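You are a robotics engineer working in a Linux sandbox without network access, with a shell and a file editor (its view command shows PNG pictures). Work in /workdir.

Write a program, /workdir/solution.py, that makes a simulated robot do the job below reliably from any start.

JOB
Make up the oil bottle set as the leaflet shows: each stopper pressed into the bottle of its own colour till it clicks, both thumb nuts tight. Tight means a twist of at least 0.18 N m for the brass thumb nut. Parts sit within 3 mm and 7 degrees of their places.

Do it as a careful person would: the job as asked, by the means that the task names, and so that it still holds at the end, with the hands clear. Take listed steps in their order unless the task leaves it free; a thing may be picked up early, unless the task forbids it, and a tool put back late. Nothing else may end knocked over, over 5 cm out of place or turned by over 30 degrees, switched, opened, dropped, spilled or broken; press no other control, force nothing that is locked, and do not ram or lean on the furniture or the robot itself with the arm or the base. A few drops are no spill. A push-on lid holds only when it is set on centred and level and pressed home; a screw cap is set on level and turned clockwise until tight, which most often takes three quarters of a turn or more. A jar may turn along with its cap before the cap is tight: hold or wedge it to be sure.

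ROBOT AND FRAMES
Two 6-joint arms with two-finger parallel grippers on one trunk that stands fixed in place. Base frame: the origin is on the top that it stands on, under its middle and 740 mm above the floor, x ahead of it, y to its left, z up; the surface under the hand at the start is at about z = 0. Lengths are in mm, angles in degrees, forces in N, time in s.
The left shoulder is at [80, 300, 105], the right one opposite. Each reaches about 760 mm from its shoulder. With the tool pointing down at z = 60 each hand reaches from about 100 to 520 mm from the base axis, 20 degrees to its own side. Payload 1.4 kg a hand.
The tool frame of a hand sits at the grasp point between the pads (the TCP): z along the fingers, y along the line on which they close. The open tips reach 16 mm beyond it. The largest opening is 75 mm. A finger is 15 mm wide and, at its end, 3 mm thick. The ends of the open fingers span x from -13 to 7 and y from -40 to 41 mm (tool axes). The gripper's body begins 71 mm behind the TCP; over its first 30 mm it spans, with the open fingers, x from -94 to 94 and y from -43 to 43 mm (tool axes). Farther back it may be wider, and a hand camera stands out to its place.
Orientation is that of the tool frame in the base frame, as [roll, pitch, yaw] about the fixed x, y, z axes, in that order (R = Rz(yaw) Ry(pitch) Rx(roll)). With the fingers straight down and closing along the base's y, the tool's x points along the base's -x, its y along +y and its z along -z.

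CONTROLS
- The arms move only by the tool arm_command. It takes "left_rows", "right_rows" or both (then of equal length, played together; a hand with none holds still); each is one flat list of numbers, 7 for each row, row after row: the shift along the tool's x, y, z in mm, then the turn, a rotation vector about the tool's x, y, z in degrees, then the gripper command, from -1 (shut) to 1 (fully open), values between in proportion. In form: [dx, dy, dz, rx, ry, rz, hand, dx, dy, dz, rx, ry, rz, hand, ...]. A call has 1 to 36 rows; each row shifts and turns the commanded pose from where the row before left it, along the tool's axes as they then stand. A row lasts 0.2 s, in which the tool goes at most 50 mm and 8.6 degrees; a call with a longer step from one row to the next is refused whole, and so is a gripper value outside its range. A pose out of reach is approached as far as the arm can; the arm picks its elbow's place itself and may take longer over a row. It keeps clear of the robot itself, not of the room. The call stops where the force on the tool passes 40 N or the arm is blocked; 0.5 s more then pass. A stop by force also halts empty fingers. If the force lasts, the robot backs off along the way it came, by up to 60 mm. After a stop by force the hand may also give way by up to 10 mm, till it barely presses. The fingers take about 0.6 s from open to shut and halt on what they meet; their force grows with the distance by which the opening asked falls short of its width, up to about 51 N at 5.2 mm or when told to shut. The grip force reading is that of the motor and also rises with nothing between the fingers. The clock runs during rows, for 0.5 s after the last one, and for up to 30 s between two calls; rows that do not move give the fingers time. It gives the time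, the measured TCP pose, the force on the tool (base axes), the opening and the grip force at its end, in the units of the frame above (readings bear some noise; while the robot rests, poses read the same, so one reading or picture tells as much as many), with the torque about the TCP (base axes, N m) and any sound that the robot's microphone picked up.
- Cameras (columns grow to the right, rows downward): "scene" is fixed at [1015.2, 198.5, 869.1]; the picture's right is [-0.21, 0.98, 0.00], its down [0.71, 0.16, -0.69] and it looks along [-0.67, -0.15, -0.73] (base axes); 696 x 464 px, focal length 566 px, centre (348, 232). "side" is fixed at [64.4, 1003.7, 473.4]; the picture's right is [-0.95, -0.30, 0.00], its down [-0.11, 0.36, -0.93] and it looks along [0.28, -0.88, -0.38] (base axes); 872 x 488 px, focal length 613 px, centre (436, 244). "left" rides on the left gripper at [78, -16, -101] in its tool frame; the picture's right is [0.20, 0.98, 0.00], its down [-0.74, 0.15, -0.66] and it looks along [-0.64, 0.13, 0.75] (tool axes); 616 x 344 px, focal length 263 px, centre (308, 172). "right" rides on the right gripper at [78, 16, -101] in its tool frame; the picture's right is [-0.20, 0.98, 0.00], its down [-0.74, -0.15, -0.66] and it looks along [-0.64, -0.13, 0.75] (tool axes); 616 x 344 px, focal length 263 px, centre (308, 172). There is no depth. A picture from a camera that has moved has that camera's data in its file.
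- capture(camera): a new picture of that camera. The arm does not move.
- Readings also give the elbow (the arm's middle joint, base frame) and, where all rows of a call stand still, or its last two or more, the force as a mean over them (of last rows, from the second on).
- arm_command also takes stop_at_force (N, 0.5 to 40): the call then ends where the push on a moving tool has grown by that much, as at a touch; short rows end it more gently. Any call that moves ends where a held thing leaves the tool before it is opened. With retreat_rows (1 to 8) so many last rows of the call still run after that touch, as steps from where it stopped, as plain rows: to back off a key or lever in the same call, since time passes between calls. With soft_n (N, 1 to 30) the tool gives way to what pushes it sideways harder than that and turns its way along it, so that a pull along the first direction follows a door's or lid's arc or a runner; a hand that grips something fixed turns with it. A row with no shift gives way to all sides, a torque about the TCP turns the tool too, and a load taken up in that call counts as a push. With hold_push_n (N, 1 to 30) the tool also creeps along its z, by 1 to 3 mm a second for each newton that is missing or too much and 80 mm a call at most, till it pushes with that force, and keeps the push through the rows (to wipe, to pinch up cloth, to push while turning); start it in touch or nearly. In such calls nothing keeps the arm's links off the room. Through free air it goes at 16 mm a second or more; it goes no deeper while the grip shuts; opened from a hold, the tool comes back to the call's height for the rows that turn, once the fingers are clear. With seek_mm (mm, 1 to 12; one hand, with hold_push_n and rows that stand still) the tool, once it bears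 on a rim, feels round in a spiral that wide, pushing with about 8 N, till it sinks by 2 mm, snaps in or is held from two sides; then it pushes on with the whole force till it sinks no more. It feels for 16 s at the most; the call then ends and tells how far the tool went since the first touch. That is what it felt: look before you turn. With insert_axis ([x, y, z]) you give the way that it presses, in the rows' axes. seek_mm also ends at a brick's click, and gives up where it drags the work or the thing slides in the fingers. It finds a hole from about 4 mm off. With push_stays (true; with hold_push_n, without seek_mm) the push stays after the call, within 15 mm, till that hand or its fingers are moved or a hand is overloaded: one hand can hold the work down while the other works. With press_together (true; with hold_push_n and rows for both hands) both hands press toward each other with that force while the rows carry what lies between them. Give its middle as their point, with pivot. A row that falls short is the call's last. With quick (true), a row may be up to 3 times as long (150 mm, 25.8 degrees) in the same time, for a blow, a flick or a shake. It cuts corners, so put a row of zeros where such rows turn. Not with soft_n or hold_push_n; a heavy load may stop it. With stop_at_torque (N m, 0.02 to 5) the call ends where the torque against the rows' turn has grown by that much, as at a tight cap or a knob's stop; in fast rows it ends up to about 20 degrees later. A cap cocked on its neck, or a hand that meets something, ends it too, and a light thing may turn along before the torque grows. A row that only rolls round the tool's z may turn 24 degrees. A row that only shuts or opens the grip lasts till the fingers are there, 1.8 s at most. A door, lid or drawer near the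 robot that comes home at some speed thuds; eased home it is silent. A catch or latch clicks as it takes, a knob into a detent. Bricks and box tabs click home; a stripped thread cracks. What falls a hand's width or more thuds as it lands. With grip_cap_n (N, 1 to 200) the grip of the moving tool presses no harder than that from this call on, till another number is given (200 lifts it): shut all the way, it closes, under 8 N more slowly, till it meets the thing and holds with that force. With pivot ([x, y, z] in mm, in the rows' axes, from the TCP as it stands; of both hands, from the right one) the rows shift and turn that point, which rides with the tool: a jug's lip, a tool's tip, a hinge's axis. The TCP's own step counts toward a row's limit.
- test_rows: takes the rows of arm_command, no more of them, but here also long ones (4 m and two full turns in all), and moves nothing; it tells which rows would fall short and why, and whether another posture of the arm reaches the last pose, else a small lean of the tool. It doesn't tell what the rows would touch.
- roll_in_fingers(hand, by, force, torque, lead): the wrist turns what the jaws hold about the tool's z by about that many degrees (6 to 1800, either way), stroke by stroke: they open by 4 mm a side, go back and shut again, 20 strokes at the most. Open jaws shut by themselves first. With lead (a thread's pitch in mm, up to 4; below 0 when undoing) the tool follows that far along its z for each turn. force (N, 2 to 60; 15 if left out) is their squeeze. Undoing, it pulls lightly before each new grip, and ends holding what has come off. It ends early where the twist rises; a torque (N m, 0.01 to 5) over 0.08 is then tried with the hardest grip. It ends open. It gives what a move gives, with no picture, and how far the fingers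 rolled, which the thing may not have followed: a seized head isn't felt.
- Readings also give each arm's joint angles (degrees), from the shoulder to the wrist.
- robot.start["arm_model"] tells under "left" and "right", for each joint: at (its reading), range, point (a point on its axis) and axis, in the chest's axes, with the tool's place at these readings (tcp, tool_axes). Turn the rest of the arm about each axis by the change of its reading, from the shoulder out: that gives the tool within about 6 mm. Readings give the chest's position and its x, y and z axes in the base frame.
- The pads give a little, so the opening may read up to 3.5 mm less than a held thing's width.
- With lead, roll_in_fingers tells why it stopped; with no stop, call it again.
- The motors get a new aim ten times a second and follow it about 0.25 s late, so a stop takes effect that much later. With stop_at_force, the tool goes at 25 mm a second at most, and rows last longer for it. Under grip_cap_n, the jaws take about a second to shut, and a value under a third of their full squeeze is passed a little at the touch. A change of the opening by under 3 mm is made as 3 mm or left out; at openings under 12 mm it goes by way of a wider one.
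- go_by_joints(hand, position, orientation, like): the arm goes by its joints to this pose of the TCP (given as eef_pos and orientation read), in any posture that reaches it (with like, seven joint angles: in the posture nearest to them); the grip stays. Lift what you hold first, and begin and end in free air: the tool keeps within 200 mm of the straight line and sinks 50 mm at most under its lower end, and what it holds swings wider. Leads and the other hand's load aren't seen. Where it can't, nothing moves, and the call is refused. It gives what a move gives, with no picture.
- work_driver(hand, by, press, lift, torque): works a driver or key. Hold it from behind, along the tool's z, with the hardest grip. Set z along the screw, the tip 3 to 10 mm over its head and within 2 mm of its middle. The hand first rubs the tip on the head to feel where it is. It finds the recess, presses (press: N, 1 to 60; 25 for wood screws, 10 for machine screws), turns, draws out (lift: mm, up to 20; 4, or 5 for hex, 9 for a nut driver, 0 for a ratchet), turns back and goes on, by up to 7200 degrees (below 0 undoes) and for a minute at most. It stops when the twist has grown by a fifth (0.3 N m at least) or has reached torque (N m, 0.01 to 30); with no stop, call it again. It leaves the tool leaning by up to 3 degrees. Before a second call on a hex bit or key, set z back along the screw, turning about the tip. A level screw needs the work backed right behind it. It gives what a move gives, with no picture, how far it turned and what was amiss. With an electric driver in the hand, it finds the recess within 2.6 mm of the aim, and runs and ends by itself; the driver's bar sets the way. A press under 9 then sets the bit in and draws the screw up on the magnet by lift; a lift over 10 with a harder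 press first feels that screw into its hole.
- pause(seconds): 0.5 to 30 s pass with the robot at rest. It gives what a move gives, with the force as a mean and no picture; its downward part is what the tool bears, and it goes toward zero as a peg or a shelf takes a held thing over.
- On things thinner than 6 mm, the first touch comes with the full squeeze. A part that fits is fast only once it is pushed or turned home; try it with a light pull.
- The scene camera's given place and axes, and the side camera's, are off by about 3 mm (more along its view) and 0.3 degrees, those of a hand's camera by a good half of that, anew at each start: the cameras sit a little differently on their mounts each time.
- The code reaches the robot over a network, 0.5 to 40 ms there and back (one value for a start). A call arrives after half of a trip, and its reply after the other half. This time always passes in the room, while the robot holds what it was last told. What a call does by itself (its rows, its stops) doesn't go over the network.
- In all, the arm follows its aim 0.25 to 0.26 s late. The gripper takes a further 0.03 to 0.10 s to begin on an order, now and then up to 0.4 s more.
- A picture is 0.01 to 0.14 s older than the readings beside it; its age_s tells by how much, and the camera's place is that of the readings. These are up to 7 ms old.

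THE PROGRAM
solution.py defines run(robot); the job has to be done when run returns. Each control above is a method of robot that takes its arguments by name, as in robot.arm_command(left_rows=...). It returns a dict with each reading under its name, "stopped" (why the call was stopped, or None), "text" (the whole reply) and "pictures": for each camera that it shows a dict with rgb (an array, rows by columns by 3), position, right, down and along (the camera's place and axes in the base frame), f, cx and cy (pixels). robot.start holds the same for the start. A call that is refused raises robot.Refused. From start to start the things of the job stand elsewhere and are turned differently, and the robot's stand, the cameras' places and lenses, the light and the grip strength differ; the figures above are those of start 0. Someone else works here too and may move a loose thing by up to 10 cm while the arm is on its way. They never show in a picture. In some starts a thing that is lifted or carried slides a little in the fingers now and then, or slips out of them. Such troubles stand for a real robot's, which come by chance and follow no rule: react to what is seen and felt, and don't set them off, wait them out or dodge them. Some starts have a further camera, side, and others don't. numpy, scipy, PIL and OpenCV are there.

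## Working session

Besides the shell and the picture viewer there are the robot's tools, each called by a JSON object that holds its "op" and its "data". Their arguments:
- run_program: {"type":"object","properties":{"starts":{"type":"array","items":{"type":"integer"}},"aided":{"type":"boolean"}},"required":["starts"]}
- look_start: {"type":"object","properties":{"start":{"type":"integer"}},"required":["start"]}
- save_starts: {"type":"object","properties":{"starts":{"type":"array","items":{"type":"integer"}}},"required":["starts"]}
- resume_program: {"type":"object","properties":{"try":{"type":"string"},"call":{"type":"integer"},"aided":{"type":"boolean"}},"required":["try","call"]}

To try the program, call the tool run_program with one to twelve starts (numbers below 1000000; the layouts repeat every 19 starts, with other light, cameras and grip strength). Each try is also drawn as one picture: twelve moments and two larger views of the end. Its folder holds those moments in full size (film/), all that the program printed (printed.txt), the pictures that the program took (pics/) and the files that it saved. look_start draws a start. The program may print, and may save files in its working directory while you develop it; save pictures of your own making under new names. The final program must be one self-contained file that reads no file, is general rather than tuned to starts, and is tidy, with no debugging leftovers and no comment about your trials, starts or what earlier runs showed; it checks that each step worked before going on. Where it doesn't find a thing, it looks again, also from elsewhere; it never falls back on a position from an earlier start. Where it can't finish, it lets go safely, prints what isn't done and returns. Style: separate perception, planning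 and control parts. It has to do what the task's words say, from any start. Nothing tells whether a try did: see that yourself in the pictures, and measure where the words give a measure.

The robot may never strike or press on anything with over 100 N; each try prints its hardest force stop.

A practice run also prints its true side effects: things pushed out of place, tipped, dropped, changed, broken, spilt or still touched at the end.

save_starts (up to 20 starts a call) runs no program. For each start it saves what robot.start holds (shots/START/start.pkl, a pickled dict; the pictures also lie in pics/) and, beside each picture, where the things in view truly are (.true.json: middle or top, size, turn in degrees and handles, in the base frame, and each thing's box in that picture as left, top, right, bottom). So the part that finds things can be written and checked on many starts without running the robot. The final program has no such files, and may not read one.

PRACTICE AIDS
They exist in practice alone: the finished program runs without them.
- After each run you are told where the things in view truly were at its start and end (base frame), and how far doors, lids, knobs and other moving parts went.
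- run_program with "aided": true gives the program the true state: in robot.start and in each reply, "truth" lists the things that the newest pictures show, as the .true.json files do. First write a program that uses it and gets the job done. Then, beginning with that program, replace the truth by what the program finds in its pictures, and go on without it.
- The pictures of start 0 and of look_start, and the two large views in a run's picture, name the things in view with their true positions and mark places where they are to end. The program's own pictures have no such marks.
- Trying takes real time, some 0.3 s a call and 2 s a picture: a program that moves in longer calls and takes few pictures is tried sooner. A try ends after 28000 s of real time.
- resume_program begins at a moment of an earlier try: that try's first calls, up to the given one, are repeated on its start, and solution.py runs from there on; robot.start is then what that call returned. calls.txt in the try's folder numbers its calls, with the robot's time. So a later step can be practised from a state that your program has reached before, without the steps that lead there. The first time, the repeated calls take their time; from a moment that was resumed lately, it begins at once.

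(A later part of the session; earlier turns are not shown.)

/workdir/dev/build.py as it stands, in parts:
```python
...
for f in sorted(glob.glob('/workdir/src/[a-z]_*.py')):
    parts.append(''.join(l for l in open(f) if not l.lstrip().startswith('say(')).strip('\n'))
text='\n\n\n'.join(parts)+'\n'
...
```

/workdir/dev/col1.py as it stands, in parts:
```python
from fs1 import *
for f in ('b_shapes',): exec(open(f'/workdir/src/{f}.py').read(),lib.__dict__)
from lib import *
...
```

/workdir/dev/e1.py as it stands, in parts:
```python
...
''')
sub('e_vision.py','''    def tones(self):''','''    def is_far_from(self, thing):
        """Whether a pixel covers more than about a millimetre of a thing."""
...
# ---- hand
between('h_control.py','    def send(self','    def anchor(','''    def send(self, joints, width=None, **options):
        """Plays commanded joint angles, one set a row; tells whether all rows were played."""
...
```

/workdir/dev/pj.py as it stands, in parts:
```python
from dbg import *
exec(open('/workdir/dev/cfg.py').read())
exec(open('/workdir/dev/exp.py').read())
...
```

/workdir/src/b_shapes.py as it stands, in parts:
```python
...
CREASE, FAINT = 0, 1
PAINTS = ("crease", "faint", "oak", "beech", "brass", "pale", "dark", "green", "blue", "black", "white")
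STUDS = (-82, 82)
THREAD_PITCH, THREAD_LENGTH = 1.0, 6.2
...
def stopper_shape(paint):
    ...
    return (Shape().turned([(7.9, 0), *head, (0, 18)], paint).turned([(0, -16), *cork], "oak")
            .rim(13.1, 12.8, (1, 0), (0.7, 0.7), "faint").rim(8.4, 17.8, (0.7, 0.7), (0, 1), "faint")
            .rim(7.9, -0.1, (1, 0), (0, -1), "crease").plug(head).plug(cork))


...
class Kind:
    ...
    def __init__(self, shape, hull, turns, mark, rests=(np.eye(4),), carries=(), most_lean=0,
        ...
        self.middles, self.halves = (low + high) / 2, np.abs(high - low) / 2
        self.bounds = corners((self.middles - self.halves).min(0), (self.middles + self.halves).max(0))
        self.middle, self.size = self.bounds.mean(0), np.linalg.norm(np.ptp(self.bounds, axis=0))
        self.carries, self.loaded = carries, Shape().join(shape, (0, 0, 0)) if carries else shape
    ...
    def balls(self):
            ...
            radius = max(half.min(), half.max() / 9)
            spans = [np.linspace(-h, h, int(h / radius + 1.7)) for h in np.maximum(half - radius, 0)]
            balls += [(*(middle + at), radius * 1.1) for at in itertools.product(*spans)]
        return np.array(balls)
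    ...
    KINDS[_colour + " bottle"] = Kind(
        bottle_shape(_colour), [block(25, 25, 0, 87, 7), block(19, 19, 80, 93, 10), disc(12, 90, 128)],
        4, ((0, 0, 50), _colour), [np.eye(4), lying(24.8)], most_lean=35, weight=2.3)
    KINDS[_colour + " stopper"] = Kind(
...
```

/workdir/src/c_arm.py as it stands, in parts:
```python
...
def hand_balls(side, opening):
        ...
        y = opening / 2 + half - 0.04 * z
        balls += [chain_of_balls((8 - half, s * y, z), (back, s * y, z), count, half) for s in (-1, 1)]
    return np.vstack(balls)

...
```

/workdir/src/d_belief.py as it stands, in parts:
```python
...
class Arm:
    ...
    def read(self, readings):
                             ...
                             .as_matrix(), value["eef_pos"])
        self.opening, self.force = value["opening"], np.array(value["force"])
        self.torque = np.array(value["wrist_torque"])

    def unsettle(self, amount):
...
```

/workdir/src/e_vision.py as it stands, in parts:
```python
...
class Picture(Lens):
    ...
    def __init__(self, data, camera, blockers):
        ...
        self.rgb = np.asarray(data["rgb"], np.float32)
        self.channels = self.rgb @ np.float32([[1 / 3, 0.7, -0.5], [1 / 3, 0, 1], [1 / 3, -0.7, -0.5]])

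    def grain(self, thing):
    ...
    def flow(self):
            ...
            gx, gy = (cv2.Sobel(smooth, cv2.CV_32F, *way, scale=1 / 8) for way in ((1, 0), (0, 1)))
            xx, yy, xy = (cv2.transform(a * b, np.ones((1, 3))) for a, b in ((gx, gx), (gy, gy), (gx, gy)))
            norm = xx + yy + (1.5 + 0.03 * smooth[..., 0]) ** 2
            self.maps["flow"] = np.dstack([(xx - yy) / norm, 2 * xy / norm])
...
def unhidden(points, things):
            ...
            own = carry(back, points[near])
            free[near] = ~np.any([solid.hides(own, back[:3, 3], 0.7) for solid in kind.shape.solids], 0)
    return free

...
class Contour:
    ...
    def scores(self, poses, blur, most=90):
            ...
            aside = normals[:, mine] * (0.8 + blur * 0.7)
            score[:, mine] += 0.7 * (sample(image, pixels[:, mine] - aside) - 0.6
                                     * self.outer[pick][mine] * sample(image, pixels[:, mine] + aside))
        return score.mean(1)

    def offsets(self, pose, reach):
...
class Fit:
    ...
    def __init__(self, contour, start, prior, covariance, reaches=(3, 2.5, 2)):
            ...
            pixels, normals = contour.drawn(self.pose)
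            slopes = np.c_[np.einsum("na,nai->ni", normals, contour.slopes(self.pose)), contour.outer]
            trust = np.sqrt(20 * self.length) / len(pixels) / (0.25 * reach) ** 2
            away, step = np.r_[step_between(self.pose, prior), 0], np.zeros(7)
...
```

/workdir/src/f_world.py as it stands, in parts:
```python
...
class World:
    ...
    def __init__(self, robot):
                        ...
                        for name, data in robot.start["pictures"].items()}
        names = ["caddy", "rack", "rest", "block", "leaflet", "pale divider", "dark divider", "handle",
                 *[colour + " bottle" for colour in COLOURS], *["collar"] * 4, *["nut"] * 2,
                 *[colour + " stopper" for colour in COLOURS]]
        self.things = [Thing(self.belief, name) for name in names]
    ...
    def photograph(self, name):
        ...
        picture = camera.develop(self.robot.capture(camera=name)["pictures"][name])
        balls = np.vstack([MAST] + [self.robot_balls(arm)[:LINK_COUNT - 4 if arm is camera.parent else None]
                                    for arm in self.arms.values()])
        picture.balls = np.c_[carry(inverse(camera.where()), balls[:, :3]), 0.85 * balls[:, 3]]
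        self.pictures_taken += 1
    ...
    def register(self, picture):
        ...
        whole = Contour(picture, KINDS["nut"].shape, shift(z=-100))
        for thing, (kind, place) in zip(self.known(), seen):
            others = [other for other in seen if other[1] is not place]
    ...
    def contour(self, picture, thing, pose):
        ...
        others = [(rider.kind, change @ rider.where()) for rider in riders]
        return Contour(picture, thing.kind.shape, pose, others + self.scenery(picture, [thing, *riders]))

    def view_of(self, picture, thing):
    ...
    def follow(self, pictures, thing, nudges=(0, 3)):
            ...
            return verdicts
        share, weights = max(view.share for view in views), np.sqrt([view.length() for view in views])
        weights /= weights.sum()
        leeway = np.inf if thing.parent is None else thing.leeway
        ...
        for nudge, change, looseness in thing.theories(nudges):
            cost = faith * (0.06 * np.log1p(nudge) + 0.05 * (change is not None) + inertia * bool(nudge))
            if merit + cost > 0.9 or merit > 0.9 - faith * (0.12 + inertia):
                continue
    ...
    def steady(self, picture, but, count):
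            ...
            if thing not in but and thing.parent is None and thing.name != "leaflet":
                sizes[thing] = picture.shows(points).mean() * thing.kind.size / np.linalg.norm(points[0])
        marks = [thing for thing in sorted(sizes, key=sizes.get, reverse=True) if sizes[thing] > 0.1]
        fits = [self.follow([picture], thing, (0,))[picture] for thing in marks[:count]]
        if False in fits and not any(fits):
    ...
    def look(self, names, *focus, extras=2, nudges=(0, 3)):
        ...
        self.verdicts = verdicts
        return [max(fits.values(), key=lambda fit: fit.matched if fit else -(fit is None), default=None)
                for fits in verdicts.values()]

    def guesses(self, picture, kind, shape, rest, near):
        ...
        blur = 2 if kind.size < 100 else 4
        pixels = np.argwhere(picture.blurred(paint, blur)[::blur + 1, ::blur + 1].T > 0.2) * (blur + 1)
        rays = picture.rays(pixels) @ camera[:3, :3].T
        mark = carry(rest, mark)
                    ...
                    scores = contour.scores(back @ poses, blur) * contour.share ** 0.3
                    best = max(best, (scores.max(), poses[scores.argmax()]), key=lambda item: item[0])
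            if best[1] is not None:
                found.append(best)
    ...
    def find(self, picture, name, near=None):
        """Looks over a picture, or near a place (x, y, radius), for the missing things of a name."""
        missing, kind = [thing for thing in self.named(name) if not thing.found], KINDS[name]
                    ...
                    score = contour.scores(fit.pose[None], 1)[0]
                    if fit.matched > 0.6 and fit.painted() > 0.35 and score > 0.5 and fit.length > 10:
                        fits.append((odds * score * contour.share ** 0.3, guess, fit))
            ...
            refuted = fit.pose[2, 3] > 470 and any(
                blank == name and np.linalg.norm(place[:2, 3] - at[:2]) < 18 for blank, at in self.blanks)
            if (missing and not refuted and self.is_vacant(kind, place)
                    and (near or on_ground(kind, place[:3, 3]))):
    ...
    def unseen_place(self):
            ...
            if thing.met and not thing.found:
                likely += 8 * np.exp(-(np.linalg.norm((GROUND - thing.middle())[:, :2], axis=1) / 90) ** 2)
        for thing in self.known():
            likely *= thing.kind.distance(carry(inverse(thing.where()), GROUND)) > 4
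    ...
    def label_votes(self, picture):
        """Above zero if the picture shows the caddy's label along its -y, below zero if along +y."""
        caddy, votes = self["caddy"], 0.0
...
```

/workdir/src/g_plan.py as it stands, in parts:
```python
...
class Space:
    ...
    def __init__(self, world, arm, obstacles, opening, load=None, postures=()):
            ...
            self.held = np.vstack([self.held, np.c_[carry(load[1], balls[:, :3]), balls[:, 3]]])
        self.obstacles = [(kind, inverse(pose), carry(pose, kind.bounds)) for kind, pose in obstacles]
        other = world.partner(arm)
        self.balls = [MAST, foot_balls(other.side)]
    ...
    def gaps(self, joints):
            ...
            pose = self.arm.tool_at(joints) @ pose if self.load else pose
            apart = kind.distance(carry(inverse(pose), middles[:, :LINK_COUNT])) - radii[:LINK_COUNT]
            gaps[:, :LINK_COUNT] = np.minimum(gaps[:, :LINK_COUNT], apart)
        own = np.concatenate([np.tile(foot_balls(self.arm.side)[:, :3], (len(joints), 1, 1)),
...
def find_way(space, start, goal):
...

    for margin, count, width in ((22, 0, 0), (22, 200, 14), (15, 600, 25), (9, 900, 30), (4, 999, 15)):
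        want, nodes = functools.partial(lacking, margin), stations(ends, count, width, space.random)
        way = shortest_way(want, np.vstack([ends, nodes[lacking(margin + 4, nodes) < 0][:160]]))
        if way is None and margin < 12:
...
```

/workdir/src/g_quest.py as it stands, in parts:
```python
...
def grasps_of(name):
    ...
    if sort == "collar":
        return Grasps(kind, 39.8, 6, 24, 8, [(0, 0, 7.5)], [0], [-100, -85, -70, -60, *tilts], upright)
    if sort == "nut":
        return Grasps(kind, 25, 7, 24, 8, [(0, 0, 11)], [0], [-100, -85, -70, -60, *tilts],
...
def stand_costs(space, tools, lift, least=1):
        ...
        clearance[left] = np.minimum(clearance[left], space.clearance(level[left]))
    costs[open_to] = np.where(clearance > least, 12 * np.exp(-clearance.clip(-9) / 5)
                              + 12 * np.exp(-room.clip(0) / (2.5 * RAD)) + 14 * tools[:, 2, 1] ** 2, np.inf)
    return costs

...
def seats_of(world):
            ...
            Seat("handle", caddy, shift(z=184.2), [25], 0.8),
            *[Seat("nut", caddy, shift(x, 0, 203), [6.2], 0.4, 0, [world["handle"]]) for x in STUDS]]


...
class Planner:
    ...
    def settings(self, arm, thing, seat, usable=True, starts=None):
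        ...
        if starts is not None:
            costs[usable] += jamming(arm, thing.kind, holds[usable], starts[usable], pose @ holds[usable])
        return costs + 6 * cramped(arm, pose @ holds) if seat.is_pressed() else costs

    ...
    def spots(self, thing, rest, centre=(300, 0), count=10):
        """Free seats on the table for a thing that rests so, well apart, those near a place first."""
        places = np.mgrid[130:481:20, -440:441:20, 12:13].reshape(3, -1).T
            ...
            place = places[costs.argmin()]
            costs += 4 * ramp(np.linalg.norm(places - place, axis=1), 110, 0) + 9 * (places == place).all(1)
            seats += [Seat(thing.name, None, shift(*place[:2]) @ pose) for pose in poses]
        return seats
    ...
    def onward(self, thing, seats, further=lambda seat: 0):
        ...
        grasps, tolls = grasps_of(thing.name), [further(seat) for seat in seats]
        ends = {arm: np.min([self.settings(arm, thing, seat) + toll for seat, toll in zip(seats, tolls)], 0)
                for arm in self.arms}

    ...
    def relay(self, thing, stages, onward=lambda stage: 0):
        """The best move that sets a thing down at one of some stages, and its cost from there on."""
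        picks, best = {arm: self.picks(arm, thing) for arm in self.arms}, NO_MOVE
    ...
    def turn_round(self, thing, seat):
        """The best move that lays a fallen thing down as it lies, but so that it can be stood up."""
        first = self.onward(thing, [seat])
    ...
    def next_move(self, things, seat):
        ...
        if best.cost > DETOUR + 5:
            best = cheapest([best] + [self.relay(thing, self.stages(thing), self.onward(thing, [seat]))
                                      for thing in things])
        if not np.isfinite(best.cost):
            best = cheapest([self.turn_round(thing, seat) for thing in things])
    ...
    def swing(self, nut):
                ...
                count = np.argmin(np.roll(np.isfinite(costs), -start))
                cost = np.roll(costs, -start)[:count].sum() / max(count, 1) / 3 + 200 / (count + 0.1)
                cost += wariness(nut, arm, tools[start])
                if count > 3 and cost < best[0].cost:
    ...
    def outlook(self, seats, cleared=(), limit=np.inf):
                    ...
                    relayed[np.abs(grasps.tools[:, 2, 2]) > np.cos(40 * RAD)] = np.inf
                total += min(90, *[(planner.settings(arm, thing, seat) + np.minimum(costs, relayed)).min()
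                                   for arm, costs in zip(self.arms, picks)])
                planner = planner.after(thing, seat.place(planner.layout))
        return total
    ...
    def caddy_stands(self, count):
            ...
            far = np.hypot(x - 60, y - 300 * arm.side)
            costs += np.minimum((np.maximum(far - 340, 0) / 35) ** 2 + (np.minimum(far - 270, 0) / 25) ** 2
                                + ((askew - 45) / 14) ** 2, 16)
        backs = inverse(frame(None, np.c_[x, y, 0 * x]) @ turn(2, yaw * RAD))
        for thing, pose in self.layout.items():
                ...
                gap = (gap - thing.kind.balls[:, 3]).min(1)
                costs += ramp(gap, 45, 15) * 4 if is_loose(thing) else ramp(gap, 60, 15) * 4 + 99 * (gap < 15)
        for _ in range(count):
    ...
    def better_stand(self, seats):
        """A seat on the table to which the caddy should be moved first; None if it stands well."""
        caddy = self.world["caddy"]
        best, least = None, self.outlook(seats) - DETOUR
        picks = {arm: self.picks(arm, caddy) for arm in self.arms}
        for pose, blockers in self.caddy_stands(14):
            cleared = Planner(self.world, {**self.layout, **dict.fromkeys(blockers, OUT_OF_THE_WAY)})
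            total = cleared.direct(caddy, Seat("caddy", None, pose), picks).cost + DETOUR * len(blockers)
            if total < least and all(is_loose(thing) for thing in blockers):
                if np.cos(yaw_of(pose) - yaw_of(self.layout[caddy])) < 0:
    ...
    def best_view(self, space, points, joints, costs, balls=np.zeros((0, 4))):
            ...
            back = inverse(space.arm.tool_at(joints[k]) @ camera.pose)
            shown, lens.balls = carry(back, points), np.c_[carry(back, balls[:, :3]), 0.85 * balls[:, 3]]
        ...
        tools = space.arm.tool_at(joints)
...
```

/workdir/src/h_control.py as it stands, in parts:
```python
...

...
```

```bash
cd /workdir; cat > /tmp/wrap.py <<'EOF'
import sys; sys.path.insert(0,'/workdir/dev')
from ed import sub
S=[
('b_shapes','''PAINTS = ("crease", "faint", "oak", "beech", "brass", "pale", "dark", "green", "blue", "black", "white")''',
'''PAINTS = ("crease", "faint", "oak", "beech", "brass", "pale", "dark",
          "green", "blue", "black", "white")'''),
('b_shapes','''            .rim(13.1, 12.8, (1, 0), (0.7, 0.7), "faint").rim(8.4, 17.8, (0.7, 0.7), (0, 1), "faint")
''','''            .rim(13.1, 12.8, (1, 0), (0.7, 0.7), "faint")
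            .rim(8.4, 17.8, (0.7, 0.7), (0, 1), "faint")
'''),
('b_shapes','''corners((self.middles - self.halves).min(0), (self.middles + self.halves).max(0))''',
'''corners((self.middles - self.halves).min(0),
                              (self.middles + self.halves).max(0))'''),
('b_shapes','''int(h / radius + 1.7)) for h in np.maximum(half - radius, 0)]''','''int(h / radius + 1.7))
                     for h in np.maximum(half - radius, 0)]'''),
('b_shapes','''        bottle_shape(_colour), [block(25''','''        bottle_shape(_colour),
        [block(25'''),
('c_arm','''count, half) for s in (-1, 1)]''','''count, half)
                  for s in (-1, 1)]'''),
('e_vision','''np.float32([[1 / 3, 0.7, -0.5], [1 / 3, 0, 1], [1 / 3, -0.7, -0.5]])''','''np.float32(
            [[1 / 3, 0.7, -0.5], [1 / 3, 0, 1], [1 / 3, -0.7, -0.5]])'''),
('e_vision','''np.ones((1, 3))) for a, b in''','''np.ones((1, 3)))
                          for a, b in'''),
('e_vision','''back[:3, 3], 0.7) for solid in''','''back[:3, 3], 0.7)
                                  for solid in'''),
('e_vision','''            score[:, mine] += 0.7 * (sample(image, pixels[:, mine] - aside) - 0.6
                                     * self.outer[pick][mine] * sample(image, pixels[:, mine] + aside))
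''','''            score[:, mine] += 0.7 * (
                sample(image, pixels[:, mine] - aside)
                - 0.6 * self.outer[pick][mine] * sample(image, pixels[:, mine] + aside))
'''),
('e_vision','''contour.slopes(self.pose)), contour.outer]''','''contour.slopes(self.pose)),
                           contour.outer]'''),
('f_world','''"dark divider", "handle",
                 *[colour + " bottle" for colour in COLOURS], *["collar"] * 4, *["nut"] * 2,
                 *[colour + " stopper" for colour in COLOURS]]''','''"dark divider",
                 "handle", *[colour + " bottle" for colour in COLOURS], *["collar"] * 4,
                 *["nut"] * 2, *[colour + " stopper" for colour in COLOURS]]'''),
('f_world','''        balls = np.vstack([MAST] + [self.robot_balls(arm)[:LINK_COUNT - 4 if arm is camera.parent else None]
                                    for arm in self.arms.values()])''','''        balls = np.vstack([MAST] + [
            self.robot_balls(arm)[:LINK_COUNT - 4 if arm is camera.parent else None]
            for arm in self.arms.values()])'''),
('f_world','''pose, others + self.scenery(picture, [thing, *riders]))''','''pose,
                       others + self.scenery(picture, [thing, *riders]))'''),
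('f_world','''        share, weights = max(view.share for view in views), np.sqrt([view.length() for view in views])
''','''        share = max(view.share for view in views)
        weights = np.sqrt([view.length() for view in views])
'''),
('f_world','''(change is not None) + inertia * bool(nudge))''','''(change is not None)
                            + inertia * bool(nudge))'''),
('f_world','''sizes[thing] = picture.shows(points).mean() * thing.kind.size / np.linalg.norm(points[0])''','''sizes[thing] = (picture.shows(points).mean() * thing.kind.size
                                / np.linalg.norm(points[0]))'''),
('f_world','''reverse=True) if sizes[thing] > 0.1]''','''reverse=True)
                 if sizes[thing] > 0.1]'''),
('f_world','''-(fit is None), default=None)
                for fits in''','''-(fit is None),
                    default=None) for fits in'''),
('f_world','''        pixels = np.argwhere(picture.blurred(paint, blur)[::blur + 1, ::blur + 1].T > 0.2) * (blur + 1)
''','''        painted = picture.blurred(paint, blur)[::blur + 1, ::blur + 1].T > 0.2
        pixels = np.argwhere(painted) * (blur + 1)
'''),
('f_world','''poses[scores.argmax()]), key=lambda item: item[0])''','''poses[scores.argmax()]),
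                               key=lambda item: item[0])'''),
('f_world','''"""Looks over a picture, or near a place (x, y, radius), for the missing things of a name."""''','''"""Looks over a picture, or near a place (x, y, radius), for missing things of a name."""'''),
('f_world','''if fit.matched > 0.6 and fit.painted() > 0.35 and score > 0.5 and fit.length > 10:''','''if (fit.matched > 0.6 and fit.painted() > 0.35 and score > 0.5
                            and fit.length > 10):'''),
('f_world','''< 18 for blank, at in self.blanks)''','''< 18
                for blank, at in self.blanks)'''),
('f_world','''                likely += 8 * np.exp(-(np.linalg.norm((GROUND - thing.middle())[:, :2], axis=1) / 90) ** 2)
''','''                away = np.linalg.norm((GROUND - thing.middle())[:, :2], axis=1)
                likely += 8 * np.exp(-(away / 90) ** 2)
'''),
('f_world','''"""Above zero if the picture shows the caddy's label along its -y, below zero if along +y."""''','''"""Above zero if the picture shows the caddy's label along its -y, below zero along +y."""'''),
('g_plan','''carry(pose, kind.bounds)) for kind, pose in obstacles]''','''carry(pose, kind.bounds))
                          for kind, pose in obstacles]'''),
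('g_plan','''            apart = kind.distance(carry(inverse(pose), middles[:, :LINK_COUNT])) - radii[:LINK_COUNT]
            gaps[:, :LINK_COUNT] = np.minimum(gaps[:, :LINK_COUNT], apart)''','''            apart = kind.distance(carry(inverse(pose), middles[:, :LINK_COUNT]))
            gaps[:, :LINK_COUNT] = np.minimum(gaps[:, :LINK_COUNT], apart - radii[:LINK_COUNT])'''),
('g_plan','''    for margin, count, width in ((22, 0, 0), (22, 200, 14), (15, 600, 25), (9, 900, 30), (4, 999, 15)):
''','''    for margin, count, width in ((22, 0, 0), (22, 200, 14), (15, 600, 25), (9, 900, 30),
                                 (4, 999, 15)):
'''),
('g_quest','''[(0, 0, 7.5)], [0], [-100, -85, -70, -60, *tilts], upright)''','''[(0, 0, 7.5)], [0], [-100, -85, -70, -60, *tilts],
                      upright)'''),
('g_quest','''    costs[open_to] = np.where(clearance > least, 12 * np.exp(-clearance.clip(-9) / 5)
                              + 12 * np.exp(-room.clip(0) / (2.5 * RAD)) + 14 * tools[:, 2, 1] ** 2, np.inf)
''','''    tightness = 12 * np.exp(-clearance.clip(-9) / 5) + 12 * np.exp(-room.clip(0) / (2.5 * RAD))
    costs[open_to] = np.where(clearance > least, tightness + 14 * tools[:, 2, 1] ** 2, np.inf)
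'''),
('g_quest','''0.4, 0, [world["handle"]]) for x in STUDS]]''','''0.4, 0, [world["handle"]])
              for x in STUDS]]'''),
('g_quest','''starts[usable], pose @ holds[usable])''','''starts[usable],
                                     pose @ holds[usable])'''),
('g_quest','''"""Free seats on the table for a thing that rests so, well apart, those near a place first."""''','''"""Free seats on the table for a thing resting so, well apart, those near a place first."""'''),
('g_quest','''            costs += 4 * ramp(np.linalg.norm(places - place, axis=1), 110, 0) + 9 * (places == place).all(1)
''','''            away = np.linalg.norm(places - place, axis=1)
            costs += 4 * ramp(away, 110, 0) + 9 * (away == 0)
'''),
('g_quest','''+ toll for seat, toll in zip(seats, tolls)], 0)
                for arm in self.arms}''','''+ toll
                             for seat, toll in zip(seats, tolls)], 0) for arm in self.arms}'''),
('g_quest','''"""The best move that sets a thing down at one of some stages, and its cost from there on."""''','''"""The best move that sets a thing down at one of some stages, counting its way on."""'''),
('g_quest','''"""The best move that lays a fallen thing down as it lies, but so that it can be stood up."""''','''"""The best move that lays a fallen thing down again so that it can be stood up."""'''),
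('g_quest','''            best = cheapest([best] + [self.relay(thing, self.stages(thing), self.onward(thing, [seat]))
                                      for thing in things])''','''            best = cheapest([best] + [
                self.relay(thing, self.stages(thing), self.onward(thing, [seat]))
                for thing in things])'''),
('g_quest','''                cost = np.roll(costs, -start)[:count].sum() / max(count, 1) / 3 + 200 / (count + 0.1)
                cost += wariness(nut, arm, tools[start])''','''                cost = (np.roll(costs, -start)[:count].sum() / max(count, 1) / 3
                        + 200 / (count + 0.1) + wariness(nut, arm, tools[start]))'''),
('g_quest','''                total += min(90, *[(planner.settings(arm, thing, seat) + np.minimum(costs, relayed)).min()
                                   for arm, costs in zip(self.arms, picks)])''','''                total += min(90, *[
                    (planner.settings(arm, thing, seat) + np.minimum(costs, relayed)).min()
                    for arm, costs in zip(self.arms, picks)])'''),
('g_quest','''** 2 + (np.minimum(far - 270, 0) / 25) ** 2
''','''** 2
                                + (np.minimum(far - 270, 0) / 25) ** 2
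'''),
('g_quest','''costs += ramp(gap, 45, 15) * 4 if is_loose(thing) else ramp(gap, 60, 15) * 4 + 99 * (gap < 15)''','''costs += (ramp(gap, 45, 15) * 4 if is_loose(thing)
                          else ramp(gap, 60, 15) * 4 + 99 * (gap < 15))'''),
('g_quest','''            cleared = Planner(self.world, {**self.layout, **dict.fromkeys(blockers, OUT_OF_THE_WAY)})
            total = cleared.direct(caddy, Seat("caddy", None, pose), picks).cost + DETOUR * len(blockers)
''','''            cleared = Planner(self.world, self.layout | dict.fromkeys(blockers, OUT_OF_THE_WAY))
            total = (cleared.direct(caddy, Seat("caddy", None, pose), picks).cost
                     + DETOUR * len(blockers))
'''),
('g_quest','''            shown, lens.balls = carry(back, points), np.c_[carry(back, balls[:, :3]), 0.85 * balls[:, 3]]
''','''            shown = carry(back, points)
            lens.balls = np.c_[carry(back, balls[:, :3]), 0.85 * balls[:, 3]]
'''),
('g_quest','''        joints = near + random.normal(size=(6000, 6)) / JOINT_WEIGHTS * random.uniform(0, 0.5, (6000, 1))
''','''        ways = random.normal(size=(6000, 6)) / JOINT_WEIGHTS
        joints = near + ways * random.uniform(0, 0.5, (len(ways), 1))
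'''),
('g_quest','''        camera, other, target = self.world.cameras[arm.name], self.world.partner(arm), points.mean(0)
        distance = random.uniform(170, 400, count)
        seen = unit(random.uniform((-0.85, -0.45, 1), (0.85, 0.25, 1), (count, 3))) * distance[:, None]
        axes = Rotation.random(count, random).as_matrix()
        eyes = frame(axes, target - np.einsum("nij,nj->ni", axes, seen))
''','''        camera, other = self.world.cameras[arm.name], self.world.partner(arm)
        target, distance = points.mean(0), random.uniform(170, 400, count)
        rays = unit(random.uniform((-0.85, -0.45, 1), (0.85, 0.25, 1), (count, 3)))
        axes = Rotation.random(count, random).as_matrix()
        eyes = frame(axes, target - np.einsum("nij,nj->ni", axes, rays * distance[:, None]))
'''),
('h_control','''        return self.send([self.command()] * (4 if width or force == 200 else 6), width, grip_cap_n=force)''',
'''        """Sets the fingers; a light grip takes longer to shut."""
        rows = [self.command()] * (4 if width or force == HARDEST_GRIP else 6)
        return self.send(rows, width, grip_cap_n=force)'''),
('h_control','''def grip(self, width, force=200)''','''def grip(self, width, force=HARDEST_GRIP)'''),
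('h_control','''0.3, 0)

''','''0.3, 0)
LIGHT_GRIP, HARDEST_GRIP = 12, 200

'''),
('j_job','self.grip(12)','self.grip(LIGHT_GRIP)'),
('j_job','self.grip(200)','self.grip(HARDEST_GRIP)'),
('j_job','''        joints = self.arm.joints_to(moved(tool, np.outer(np.linspace(most, least, 8), self.up(tool))))
''','''        heights = np.linspace(most, least, 8)
        joints = self.arm.joints_to(moved(tool, np.outer(heights, self.up(tool))))
'''),
('j_job','''        return within_range(self.arm.joints_to(self.nut.where() @ turn(2, -angles) @ self.move.hold))
''','''        tools = self.nut.where() @ turn(2, -angles) @ self.move.hold
        return within_range(self.arm.joints_to(tools))
'''),
('j_job','''        self.supports = [*seat.support.carriers(), seat.support, *seat.beside] if seat.support else []
''','''        support = seat.support
        self.supports = [*support.carriers(), support, *seat.beside] if support else []
'''),
('j_job','''        if self.seat.support and np.linalg.norm(step_between(self.planned, self.tool())[:3]) > 9 * RAD:
''','''        turned = np.linalg.norm(step_between(self.planned, self.tool())[:3])
        if self.seat.support and turned > 9 * RAD:
'''),
('k_flow','''                self.look_at(carry(caddy.where(), corners((-40, 75 * side, 20), (40, 90 * side, 30))), 280)
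''','''                wall = corners((-40, 75 * side, 20), (40, 90 * side, 30))
                self.look_at(carry(caddy.where(), wall), 280)
'''),
('k_flow','''"""Sets a held thing into a seat; on the table instead if it can't be reached as it is held."""''','''"""Sets a held thing into a seat, or on the table if that can't be reached as it is held."""'''),
('k_flow','''        return next(((worker, worker.load()) for worker in self.crew.values() if worker.load()), None)
''','''        """The worker that holds a thing, and that thing; or None."""
        laden = [(worker, worker.load()) for worker in self.crew.values() if worker.load()]
        return laden[0] if laden else None
'''),
('k_flow','''        print("Not done: the %s %s." % (seat.name, "isn't fast" if seat.is_filled() else "isn't in place"))
''','''        lack = "fast" if seat.is_filled() else "in place"
        print("Not done: the %s isn't %s." % (seat.name, lack))
'''),
]
for f,a,b in S: sub(f,a,b)
EOF
python /tmp/wrap.py; for f in src/*.py; do awk -v f=$(basename $f .py) 'length>100 && $1 !~ /^say\(/ {print f":"NR":"$0}' $f; done
python - <<'EOF'
import re
s=open('/workdir/dev/build.py').read()
s=s.replace("if not l.lstrip().startswith('say(')","if not l.lstrip().startswith(('say(','self.verdicts ='))")
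open('/workdir/dev/build.py','w').write(s)
EOF
python dev/build.py /tmp/sol_new.py
python - <<'EOF'
import ast,glob,difflib
old='\n\n\n'.join(''.join(l for l in open(f) if not l.lstrip().startswith(('say(','self.verdicts ='))).strip('\n') for f in sorted(glob.glob('/tmp/src_pre41/[a-z]_*.py')))
a=ast.unparse(ast.parse(old)).split('\n');b=ast.unparse(ast.parse(open('/tmp/sol_new.py').read())).split('\n')
for l in difflib.unified_diff(a,b,lineterm='',n=0):
    if not l.startswith('@@'): print(l[:170])
EOF
```

```text
3217 lines; 0 long
--- 
+++ 
-        share, weights = (max((view.share for view in views)), np.sqrt([view.length() for view in views]))
+        share = max((view.share for view in views))
+        weights = np.sqrt([view.length() for view in views])
-        pixels = np.argwhere(picture.blurred(paint, blur)[::blur + 1, ::blur + 1].T > 0.2) * (blur + 1)
+        painted = picture.blurred(paint, blur)[::blur + 1, ::blur + 1].T > 0.2
+        pixels = np.argwhere(painted) * (blur + 1)
-        """Looks over a picture, or near a place (x, y, radius), for the missing things of a name."""
+        """Looks over a picture, or near a place (x, y, radius), for missing things of a name."""
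-                likely += 8 * np.exp(-(np.linalg.norm((GROUND - thing.middle())[:, :2], axis=1) / 90) ** 2)
+                away = np.linalg.norm((GROUND - thing.middle())[:, :2], axis=1)
+                likely += 8 * np.exp(-(away / 90) ** 2)
-        """Above zero if the picture shows the caddy's label along its -y, below zero if along +y."""
+        """Above zero if the picture shows the caddy's label along its -y, below zero along +y."""
-            apart = kind.distance(carry(inverse(pose), middles[:, :LINK_COUNT])) - radii[:LINK_COUNT]
-            gaps[:, :LINK_COUNT] = np.minimum(gaps[:, :LINK_COUNT], apart)
+            apart = kind.distance(carry(inverse(pose), middles[:, :LINK_COUNT]))
+            gaps[:, :LINK_COUNT] = np.minimum(gaps[:, :LINK_COUNT], apart - radii[:LINK_COUNT])
-    costs[open_to] = np.where(clearance > least, 12 * np.exp(-clearance.clip(-9) / 5) + 12 * np.exp(-room.clip(0) / (2.5 * RAD)) + 14 * tools[:, 2, 1] ** 2, np.inf)
+    tightness = 12 * np.exp(-clearance.clip(-9) / 5) + 12 * np.exp(-room.clip(0) / (2.5 * RAD))
+    costs[open_to] = np.where(clearance > least, tightness + 14 * tools[:, 2, 1] ** 2, np.inf)
-        """Free seats on the table for a thing that rests so, well apart, those near a place first."""
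+        """Free seats on the table for a thing resting so, well apart, those near a place first."""
-            costs += 4 * ramp(np.linalg.norm(places - place, axis=1), 110, 0) + 9 * (places == place).all(1)
+            away = np.linalg.norm(places - place, axis=1)
+            costs += 4 * ramp(away, 110, 0) + 9 * (away == 0)
-        """The best move that sets a thing down at one of some stages, and its cost from there on."""
+        """The best move that sets a thing down at one of some stages, counting its way on."""
-        """The best move that lays a fallen thing down as it lies, but so that it can be stood up."""
+        """The best move that lays a fallen thing down again so that it can be stood up."""
-                cost = np.roll(costs, -start)[:count].sum() / max(count, 1) / 3 + 200 / (count + 0.1)
-                cost += wariness(nut, arm, tools[start])
+                cost = np.roll(costs, -start)[:count].sum() / max(count, 1) / 3 + 200 / (count + 0.1) + wariness(nut, arm, tools[start])
-            cleared = Planner(self.world, {**self.layout, **dict.fromkeys(blockers, OUT_OF_THE_WAY)})
+            cleared = Planner(self.world, self.layout | dict.fromkeys(blockers, OUT_OF_THE_WAY))
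-            shown, lens.balls = (carry(back, points), np.c_[carry(back, balls[:, :3]), 0.85 * balls[:, 3]])
+            shown = carry(back, points)
+            lens.balls = np.c_[carry(back, balls[:, :3]), 0.85 * balls[:, 3]]
-        joints = near + random.normal(size=(6000, 6)) / JOINT_WEIGHTS * random.uniform(0, 0.5, (6000, 1))
+        ways = random.normal(size=(6000, 6)) / JOINT_WEIGHTS
+        joints = near + ways * random.uniform(0, 0.5, (len(ways), 1))
-        camera, other, target = (self.world.cameras[arm.name], self.world.partner(arm), points.mean(0))
-        distance = random.uniform(170, 400, count)
-        seen = unit(random.uniform((-0.85, -0.45, 1), (0.85, 0.25, 1), (count, 3))) * distance[:, None]
+        camera, other = (self.world.cameras[arm.name], self.world.partner(arm))
+        target, distance = (points.mean(0), random.uniform(170, 400, count))
+        rays = unit(random.uniform((-0.85, -0.45, 1), (0.85, 0.25, 1), (count, 3)))
-        eyes = frame(axes, target - np.einsum('nij,nj->ni', axes, seen))
+        eyes = frame(axes, target - np.einsum('nij,nj->ni', axes, rays * distance[:, None]))
+LIGHT_GRIP, HARDEST_GRIP = (12, 200)
-    def grip(self, width, force=200):
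-        return self.send([self.command()] * (4 if width or force == 200 else 6), width, grip_cap_n=force)
+    def grip(self, width, force=HARDEST_GRIP):
+        """Sets the fingers; a light grip takes longer to shut."""
+        rows = [self.command()] * (4 if width or force == HARDEST_GRIP else 6)
+        return self.send(rows, width, grip_cap_n=force)
-        joints = self.arm.joints_to(moved(tool, np.outer(np.linspace(most, least, 8), self.up(tool))))
+        heights = np.linspace(most, least, 8)
+        joints = self.arm.joints_to(moved(tool, np.outer(heights, self.up(tool))))
-        return within_range(self.arm.joints_to(self.nut.where() @ turn(2, -angles) @ self.move.hold))
+        tools = self.nut.where() @ turn(2, -angles) @ self.move.hold
+        return within_range(self.arm.joints_to(tools))
-        self.grip(12)
+        self.grip(LIGHT_GRIP)
-        self.grip(200)
+        self.grip(HARDEST_GRIP)
-        self.supports = [*seat.support.carriers(), seat.support, *seat.beside] if seat.support else []
+        support = seat.support
+        self.supports = [*support.carriers(), support, *seat.beside] if support else []
-        if self.seat.support and np.linalg.norm(step_between(self.planned, self.tool())[:3]) > 9 * RAD:
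+        turned = np.linalg.norm(step_between(self.planned, self.tool())[:3])
+        if self.seat.support and turned > 9 * RAD:
-                self.look_at(carry(caddy.where(), corners((-40, 75 * side, 20), (40, 90 * side, 30))), 280)
+                wall = corners((-40, 75 * side, 20), (40, 90 * side, 30))
+                self.look_at(carry(caddy.where(), wall), 280)
-        """Sets a held thing into a seat; on the table instead if it can't be reached as it is held."""
+        """Sets a held thing into a seat, or on the table if that can't be reached as it is held."""
-        return next(((worker, worker.load()) for worker in self.crew.values() if worker.load()), None)
+        """The worker that holds a thing, and that thing; or None."""
+        laden = [(worker, worker.load()) for worker in self.crew.values() if worker.load()]
+        return laden[0] if laden else None
-        print('Not done: the %s %s.' % (seat.name, "isn't fast" if seat.is_filled() else "isn't in place"))
+        lack = 'fast' if seat.is_filled() else 'in place'
+        print("Not done: the %s isn't %s." % (seat.name, lack))
```

```bash
cd /workdir; python - <<'EOF'
import sys; sys.path.insert(0,'/workdir/dev')
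from ed import sub
sub('k_flow','except (Setback, self.world.robot.Refused) as setback:','except (Setback, self.world.robot.Refused, np.linalg.LinAlgError) as setback:')
EOF
python dev/build.py; python - <<'EOF'
import ast,builtins,re,collections
src=open('/workdir/solution.py').read();t=ast.parse(src)
loads=collections.Counter(n.id for n in ast.walk(t) if isinstance(n,ast.Name) and isinstance(n.ctx,ast.Load))
attrs=collections.Counter(n.attr for n in ast.walk(t) if isinstance(n,ast.Attribute) and isinstance(n.ctx,ast.Load))
stores={n.id for n in ast.walk(t) if isinstance(n,ast.Name) and isinstance(n.ctx,ast.Store)}|{n.name for n in ast.walk(t) if isinstance(n,(ast.FunctionDef,ast.ClassDef))}|{n.arg for n in ast.walk(t) if isinstance(n,ast.arg)}|{(a.asname or a.name) for n in ast.walk(t) if isinstance(n,(ast.Import,ast.ImportFrom)) for a in n.names}|{n.name for n in ast.walk(t) if isinstance(n,ast.ExceptHandler)}
print('undefined',[n for n in loads if n not in stores and not hasattr(builtins,n)])
print('unused',[n for n in stores if n and n not in loads and n not in attrs])
print('unused attrs',{n.attr for n in ast.walk(t) if isinstance(n,ast.Attribute) and isinstance(n.ctx,ast.Store)}-set(attrs))
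for f in ast.walk(t):
    if isinstance(f,ast.FunctionDef):
        L={n.id for n in ast.walk(f) if isinstance(n,ast.Name) and isinstance(n.ctx,ast.Load)}
        U=({n.id for n in ast.walk(f) if isinstance(n,ast.Name) and isinstance(n.ctx,ast.Store)}|{a.arg for a in f.args.args})-L-{'_','self'}
        if U: print(f.name,U)
EOF
timeout 500 python dev/mock.py "[(4,1),(7,2)]" 2>&1 | tail -3
```

```text
3217 lines; 0 long
undefined []
unused ['__len__', '__getitem__', '_']
unused attrs {'force'}
register {'thing'}
upright {'point'}
review {'world'}
(4, 1) ok 105s 30min moves 21 worst 23 
(7, 2) ok 58s 30min moves 20 worst 12 
```

```bash
cd /workdir; python - <<'EOF'
import sys; sys.path.insert(0,'/workdir/dev')
from ed import sub
sub('d_belief','''        self.opening, self.force = value["opening"], np.array(value["force"])
        self.torque = np.array(value["wrist_torque"])
''','''        self.opening, self.torque = value["opening"], np.array(value["wrist_torque"])
        self.force = np.array(value["force"])
''')
sub('f_world','for thing, (kind, place) in zip(self.known(), seen):','for kind, place in seen:')
sub('k_flow','''        world, caddy = self.world, self.world["caddy"]
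        self.look_at(caddy.points(), 300)''','''        caddy = self.world["caddy"]
        self.look_at(caddy.points(), 300)''')
sub('/workdir/dev/build.py',"'self.verdicts ='","'self.verdicts =','self.force ='")
EOF
python dev/build.py; python -c "import solution"
```

```text
3216 lines; 0 long
```

{"op": "run_program", "data": {"starts": [1000,1001,1002,1003]}}

```text
start 1000: the program ran to its end; ended at 1376 s after 717 calls; force stops 0; side effects: none; picture: runs/041_start1000/film.png
truly, at the start (base frame, mm): oak caddy middle [556.0, -128.0, 105.0], turned 99.0 degrees; pale divider middle [293.0, 274.0, 34.0], turned -88.0 degrees; dark divider middle [341.0, 275.0, 34.0], turned -88.0 degrees; oak handle middle [485.0, 262.0, 29.0], turned -87.0 degrees; green oil bottle middle [212.0, 11.0, 64.0], turned 131.0 degrees; cork drip collar middle [292.0, 6.0, 6.0], turned 101.0 degrees; black oil bottle middle [373.0, -258.0, 64.0], turned -119.0 degrees; cork drip collar middle [301.0, -59.0, 6.0], turned 153.0 degrees; white oil bottle middle [381.0, -127.0, 64.0], turned -79.0 degrees; cork drip collar middle [291.0, -143.0, 6.0], turned 97.0 degrees; blue oil bottle middle [323.0, -412.0, 64.0], turned -37.0 degrees; cork drip collar middle [135.0, -160.0, 6.0], turned -159.0 degrees; brass thumb nut middle [272.0, 127.0, 8.0], turned -27.0 degrees; brass thumb nut middle [479.0, 400.0, 8.0], turned 93.0 degrees; green stopper middle [373.0, 49.0, 14.0], turned -107.0 degrees; black stopper middle [140.0, 327.0, 14.0], turned -159.0 degrees
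truly, at the end (base frame, mm): oak caddy middle [209.0, 20.0, 105.0], turned 140.0 degrees; pale divider middle [210.0, 20.0, 38.0], turned -40.0 degrees; dark divider middle [210.0, 20.0, 38.0], turned -130.0 degrees; oak handle middle [485.0, 262.0, 29.0], turned -87.0 degrees; green oil bottle middle [214.0, -21.0, 74.0], turned 139.0 degrees; cork drip collar middle [252.0, 22.0, 106.0], turned -91.0 degrees; black oil bottle middle [168.0, 16.0, 74.0], turned -40.0 degrees; cork drip collar middle [207.0, 62.0, 107.0], turned -171.0 degrees; white oil bottle middle [252.0, 23.0, 74.0], turned -40.0 degrees; cork drip collar middle [215.0, -21.0, 106.0], turned -123.0 degrees; blue oil bottle middle [206.0, 61.0, 74.0], turned 50.0 degrees; cork drip collar middle [167.0, 15.0, 106.0], turned 144.0 degrees; brass thumb nut middle [272.0, 127.0, 8.0], turned -27.0 degrees; brass thumb nut middle [479.0, 400.0, 8.0], turned 93.0 degrees; green stopper middle [373.0, 49.0, 14.0], turned -107.0 degrees; black stopper middle [131.0, 325.0, 14.0], turned -163.0 degrees
Setback: the left hand doesn't get to the black stopper
Setback: the left hand doesn't get to the black stopper
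Setback: the left hand doesn't get to the black stopper
Setback: the left hand doesn't get to the black stopper
Setback: the left hand doesn't get to the black stopper
Setback: the left hand doesn't get to the black stopper
Setback: the left hand doesn't get to the black stopper
Not done: the black stopper isn't in place.
Not done: the green stopper isn't in place.
Not done: the blue stopper isn't in place.
Not done: the white stopper isn't in place.
Not done: the handle isn't in place.
Not done: the nut isn't in place.
Not done: the nut isn't in place.

start 1001: the program ran to its end; ended at 2344 s after 1242 calls; force stops 0; side effects: none; picture: runs/041_start1001/film.png
truly, at the start (base frame, mm): oak caddy middle [330.0, -150.0, 105.0], turned -90.0 degrees; pale divider middle [293.0, 93.0, 34.0], turned -86.0 degrees; dark divider middle [341.0, 96.0, 34.0], turned -86.0 degrees; oak handle middle [503.0, 109.0, 29.0], turned -95.0 degrees; green oil bottle middle [170.0, -163.0, 64.0], turned -17.0 degrees; cork drip collar middle [435.0, -330.0, 6.0], turned -174.0 degrees; black oil bottle middle [520.0, -260.0, 64.0], turned 166.0 degrees; cork drip collar middle [451.0, -400.0, 6.0], turned 180.0 degrees; white oil bottle middle [526.0, -373.0, 64.0], turned -114.0 degrees; cork drip collar middle [356.0, -332.0, 6.0], turned -130.0 degrees; blue oil bottle middle [374.0, -516.0, 64.0], turned 129.0 degrees; cork drip collar middle [117.0, -440.0, 6.0], turned -171.0 degrees; brass thumb nut middle [389.0, 276.0, 8.0], turned 167.0 degrees; brass thumb nut middle [489.0, -33.0, 8.0], turned -138.0 degrees; green stopper middle [180.0, 126.0, 13.0], turned 139.0 degrees; black stopper middle [99.0, -79.0, 14.0], turned 125.0 degrees
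truly, at the end (base frame, mm): oak caddy middle [320.0, -152.0, 105.0], turned -94.0 degrees; pale divider middle [321.0, -152.0, 38.0], turned -94.0 degrees; dark divider middle [321.0, -151.0, 38.0], turned 176.0 degrees; oak handle middle [320.0, -152.0, 191.0], turned -94.0 degrees; green oil bottle middle [354.0, -126.0, 74.0], turned -4.0 degrees; cork drip collar middle [290.0, -181.0, 106.0], turned -179.0 degrees; black oil bottle middle [348.0, -184.0, 74.0], turned -91.0 degrees; cork drip collar middle [294.0, -120.0, 106.0], turned -111.0 degrees; white oil bottle middle [294.0, -119.0, 74.0], turned 174.0 degrees; cork drip collar middle [348.0, -183.0, 107.0], turned -133.0 degrees; blue oil bottle middle [290.0, -180.0, 74.0], turned 177.0 degrees; cork drip collar middle [353.0, -126.0, 106.0], turned -175.0 degrees; brass thumb nut middle [326.0, -70.0, 205.0], turned -135.0 degrees; brass thumb nut middle [314.0, -233.0, 205.0], turned -159.0 degrees; green stopper middle [354.0, -126.0, 140.0], turned -175.0 degrees; black stopper middle [348.0, -184.0, 140.0], turned 140.0 degrees
The set is made up.

start 1002: the program ran to its end; ended at 1438 s after 773 calls; force stops 0; side effects: none; picture: runs/041_start1002/film.png
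truly, at the start (base frame, mm): oak caddy middle [311.0, -96.0, 105.0], turned -87.0 degrees; pale divider middle [243.0, 133.0, 34.0], turned -101.0 degrees; dark divider middle [290.0, 123.0, 34.0], turned -101.0 degrees; oak handle middle [423.0, 165.0, 29.0], turned -90.0 degrees; green oil bottle middle [128.0, -110.0, 64.0], turned 73.0 degrees; cork drip collar middle [315.0, -282.0, 6.0], turned -142.0 degrees; black oil bottle middle [224.0, -281.0, 64.0], turned -5.0 degrees; cork drip collar middle [399.0, -249.0, 6.0], turned -78.0 degrees; white oil bottle middle [282.0, -397.0, 64.0], turned -168.0 degrees; cork drip collar middle [145.0, -222.0, 6.0], turned 146.0 degrees; blue oil bottle middle [430.0, -351.0, 64.0], turned 68.0 degrees; cork drip collar middle [194.0, -578.0, 6.0], turned -62.0 degrees; brass thumb nut middle [194.0, -101.0, 8.0], turned 1.0 degrees; brass thumb nut middle [444.0, -75.0, 8.0], turned 38.0 degrees; green stopper middle [493.0, 13.0, 14.0], turned -30.0 degrees; black stopper middle [153.0, 267.0, 14.0], turned -24.0 degrees
truly, at the end (base frame, mm): oak caddy middle [311.0, -96.0, 105.0], turned -87.0 degrees; pale divider middle [312.0, -96.0, 38.0], turned -87.0 degrees; dark divider middle [311.0, -96.0, 38.0], turned -177.0 degrees; oak handle middle [423.0, 165.0, 29.0], turned -90.0 degrees; green oil bottle middle [340.0, -67.0, 74.0], turned 90.0 degrees; cork drip collar middle [280.0, -70.0, 106.0], turned -68.0 degrees; black oil bottle middle [343.0, -126.0, 74.0], turned 4.0 degrees; cork drip collar middle [339.0, -68.0, 106.0], turned -91.0 degrees; white oil bottle middle [280.0, -69.0, 74.0], turned -86.0 degrees; cork drip collar middle [284.0, -128.0, 106.0], turned -123.0 degrees; blue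 oil bottle middle [286.0, -128.0, 74.0], turned 3.0 degrees; cork drip collar middle [342.0, -125.0, 106.0], turned 106.0 degrees; brass thumb nut middle [194.0, -101.0, 8.0], turned 1.0 degrees; brass thumb nut middle [444.0, -75.0, 8.0], turned 38.0 degrees; black stopper middle [343.0, -126.0, 140.0], turned 86.0 degrees; white stopper middle [280.0, -69.0, 140.0], turned 166.0 degrees
Setback: no way found to take the next part to its place
Setback: the black stopper has turned in the fingers
Setback: the black bottle isn't where it was
Setback: no way found to take the next part to its place
Setback: no way found to take the next part to its place
Setback: no way found to take the next part to its place
Setback: no way found to take the next part to its place
Setback: no way found to take the next part to its place
Setback: no way found to take the next part to its place
Setback: no way found to take the next part to its place
Not done: the handle isn't in place.
Not done: the nut isn't in place.
Not done: the nut isn't in place.

start 1003: the program ran to its end; ended at 2385 s after 1222 calls; force stops 0; side effects: none; picture: runs/041_start1003/film.png
truly, at the start (base frame, mm): oak caddy middle [266.0, -168.0, 105.0], turned -143.0 degrees; pale divider middle [227.0, 64.0, 34.0], turned -70.0 degrees; dark divider middle [273.0, 80.0, 34.0], turned -70.0 degrees; oak handle middle [495.0, 80.0, 29.0], turned -90.0 degrees; green oil bottle middle [303.0, -521.0, 64.0], turned -2.0 degrees; cork drip collar middle [341.0, -358.0, 6.0], turned 67.0 degrees; black oil bottle middle [455.0, -176.0, 64.0], turned -119.0 degrees; cork drip collar middle [324.0, -642.0, 6.0], turned 12.0 degrees; white oil bottle middle [388.0, -454.0, 64.0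], turned 62.0 degrees; cork drip collar middle [245.0, -597.0, 6.0], turned -44.0 degrees; blue oil bottle middle [466.0, -358.0, 64.0], turned -149.0 degrees; cork drip collar middle [245.0, -443.0, 6.0], turned -105.0 degrees; brass thumb nut middle [495.0, 215.0, 8.0], turned -140.0 degrees; green stopper middle [108.0, 152.0, 13.0], turned 175.0 degrees; black stopper middle [287.0, 245.0, 14.0], turned -35.0 degrees; white stopper middle [437.0, -17.0, 13.0], turned -66.0 degrees
truly, at the end (base frame, mm): oak caddy middle [217.0, -96.0, 105.0], turned -21.0 degrees; pale divider middle [218.0, -95.0, 38.0], turned 159.0 degrees; oak handle middle [217.0, -96.0, 191.0], turned -21.0 degrees; green oil bottle middle [199.0, -55.0, 74.0], turned 69.0 degrees; cork drip collar middle [177.0, -111.0, 106.0], turned -41.0 degrees; black oil bottle middle [257.0, -80.0, 74.0], turned -21.0 degrees; cork drip collar middle [237.0, -133.0, 106.0], turned 126.0 degrees; white oil bottle middle [178.0, -111.0, 74.0], turned 69.0 degrees; cork drip collar middle [256.0, -80.0, 106.0], turned 87.0 degrees; blue oil bottle middle [237.0, -134.0, 74.0], turned -110.0 degrees; cork drip collar middle [198.0, -55.0, 106.0], turned -96.0 degrees; brass thumb nut middle [294.0, -125.0, 205.0], turned 153.0 degrees; brass thumb nut middle [140.0, -67.0, 205.0], turned 5.0 degrees; green stopper middle [199.0, -55.0, 140.0], turned -90.0 degrees; black stopper middle [257.0, -80.0, 140.0], turned 135.0 degrees; white stopper middle [178.0, -111.0, 140.0], turned -109.0 degrees
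The set is made up.
```

```bash
cd /workdir; ls runs/041_start1000 runs/041_start1000/film; ls runs/041_start1000/pics | wc -l; tail -60 runs/041_start1000/calls.txt | cut -c1-200
```

```text
runs/041_start1000:
calls.txt
film
film.png
pics
printed.txt
solution.py

runs/041_start1000/film:
00_0s.png
01_47s.png
02_178s.png
03_288s.png
04_519s.png
05_704s.png
06_876s.png
07_990s.png
08_1111s.png
09_1232s.png
10_1353s.png
11_1376s.png
646
658 1245.7 s capture
659 1251.1 s arm_command
660 1256.2 s arm_command
661 1256.3 s capture
662 1263.5 s arm_command
663 1269.5 s arm_command
664 1269.5 s capture
665 1273.1 s arm_command
666 1274.8 s arm_command
667 1274.8 s capture
668 1277.6 s arm_command
669 1277.7 s capture
670 1280.5 s arm_command
671 1280.5 s capture
672 1282.7 s arm_command
673 1284.0 s arm_command
674 1285.3 s arm_command
675 1287.5 s arm_command
676 1287.5 s capture
677 1287.6 s capture
678 1294.0 s arm_command
679 1294.0 s capture
680 1294.4 s capture
681 1299.8 s arm_command
682 1301.5 s arm_command
683 1301.6 s capture
684 1307.0 s arm_command
685 1312.1 s arm_command
686 1312.2 s capture
687 1319.4 s arm_command
688 1324.0 s arm_command
689 1324.0 s capture
690 1325.6 s arm_command
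691 1328.2 s arm_command
692 1328.2 s capture
693 1331.4 s arm_command
694 1331.4 s capture
695 1334.2 s arm_command
696 1334.2 s capture
697 1336.4 s arm_command
698 1340.9 s arm_command
699 1342.5 s arm_command
700 1342.5 s capture
701 1344.1 s arm_command
702 1345.8 s arm_command
703 1348.0 s arm_command
704 1348.0 s capture
705 1348.1 s capture
706 1353.0 s arm_command
707 1353.0 s capture
708 1353.3 s capture
709 1358.8 s arm_command
710 1360.3 s arm_command
711 1360.3 s capture
712 1365.7 s arm_command
713 1370.9 s arm_command
714 1370.9 s capture
715 1371.0 s capture
716 1371.1 s capture
717 1376.3 s arm_command
```

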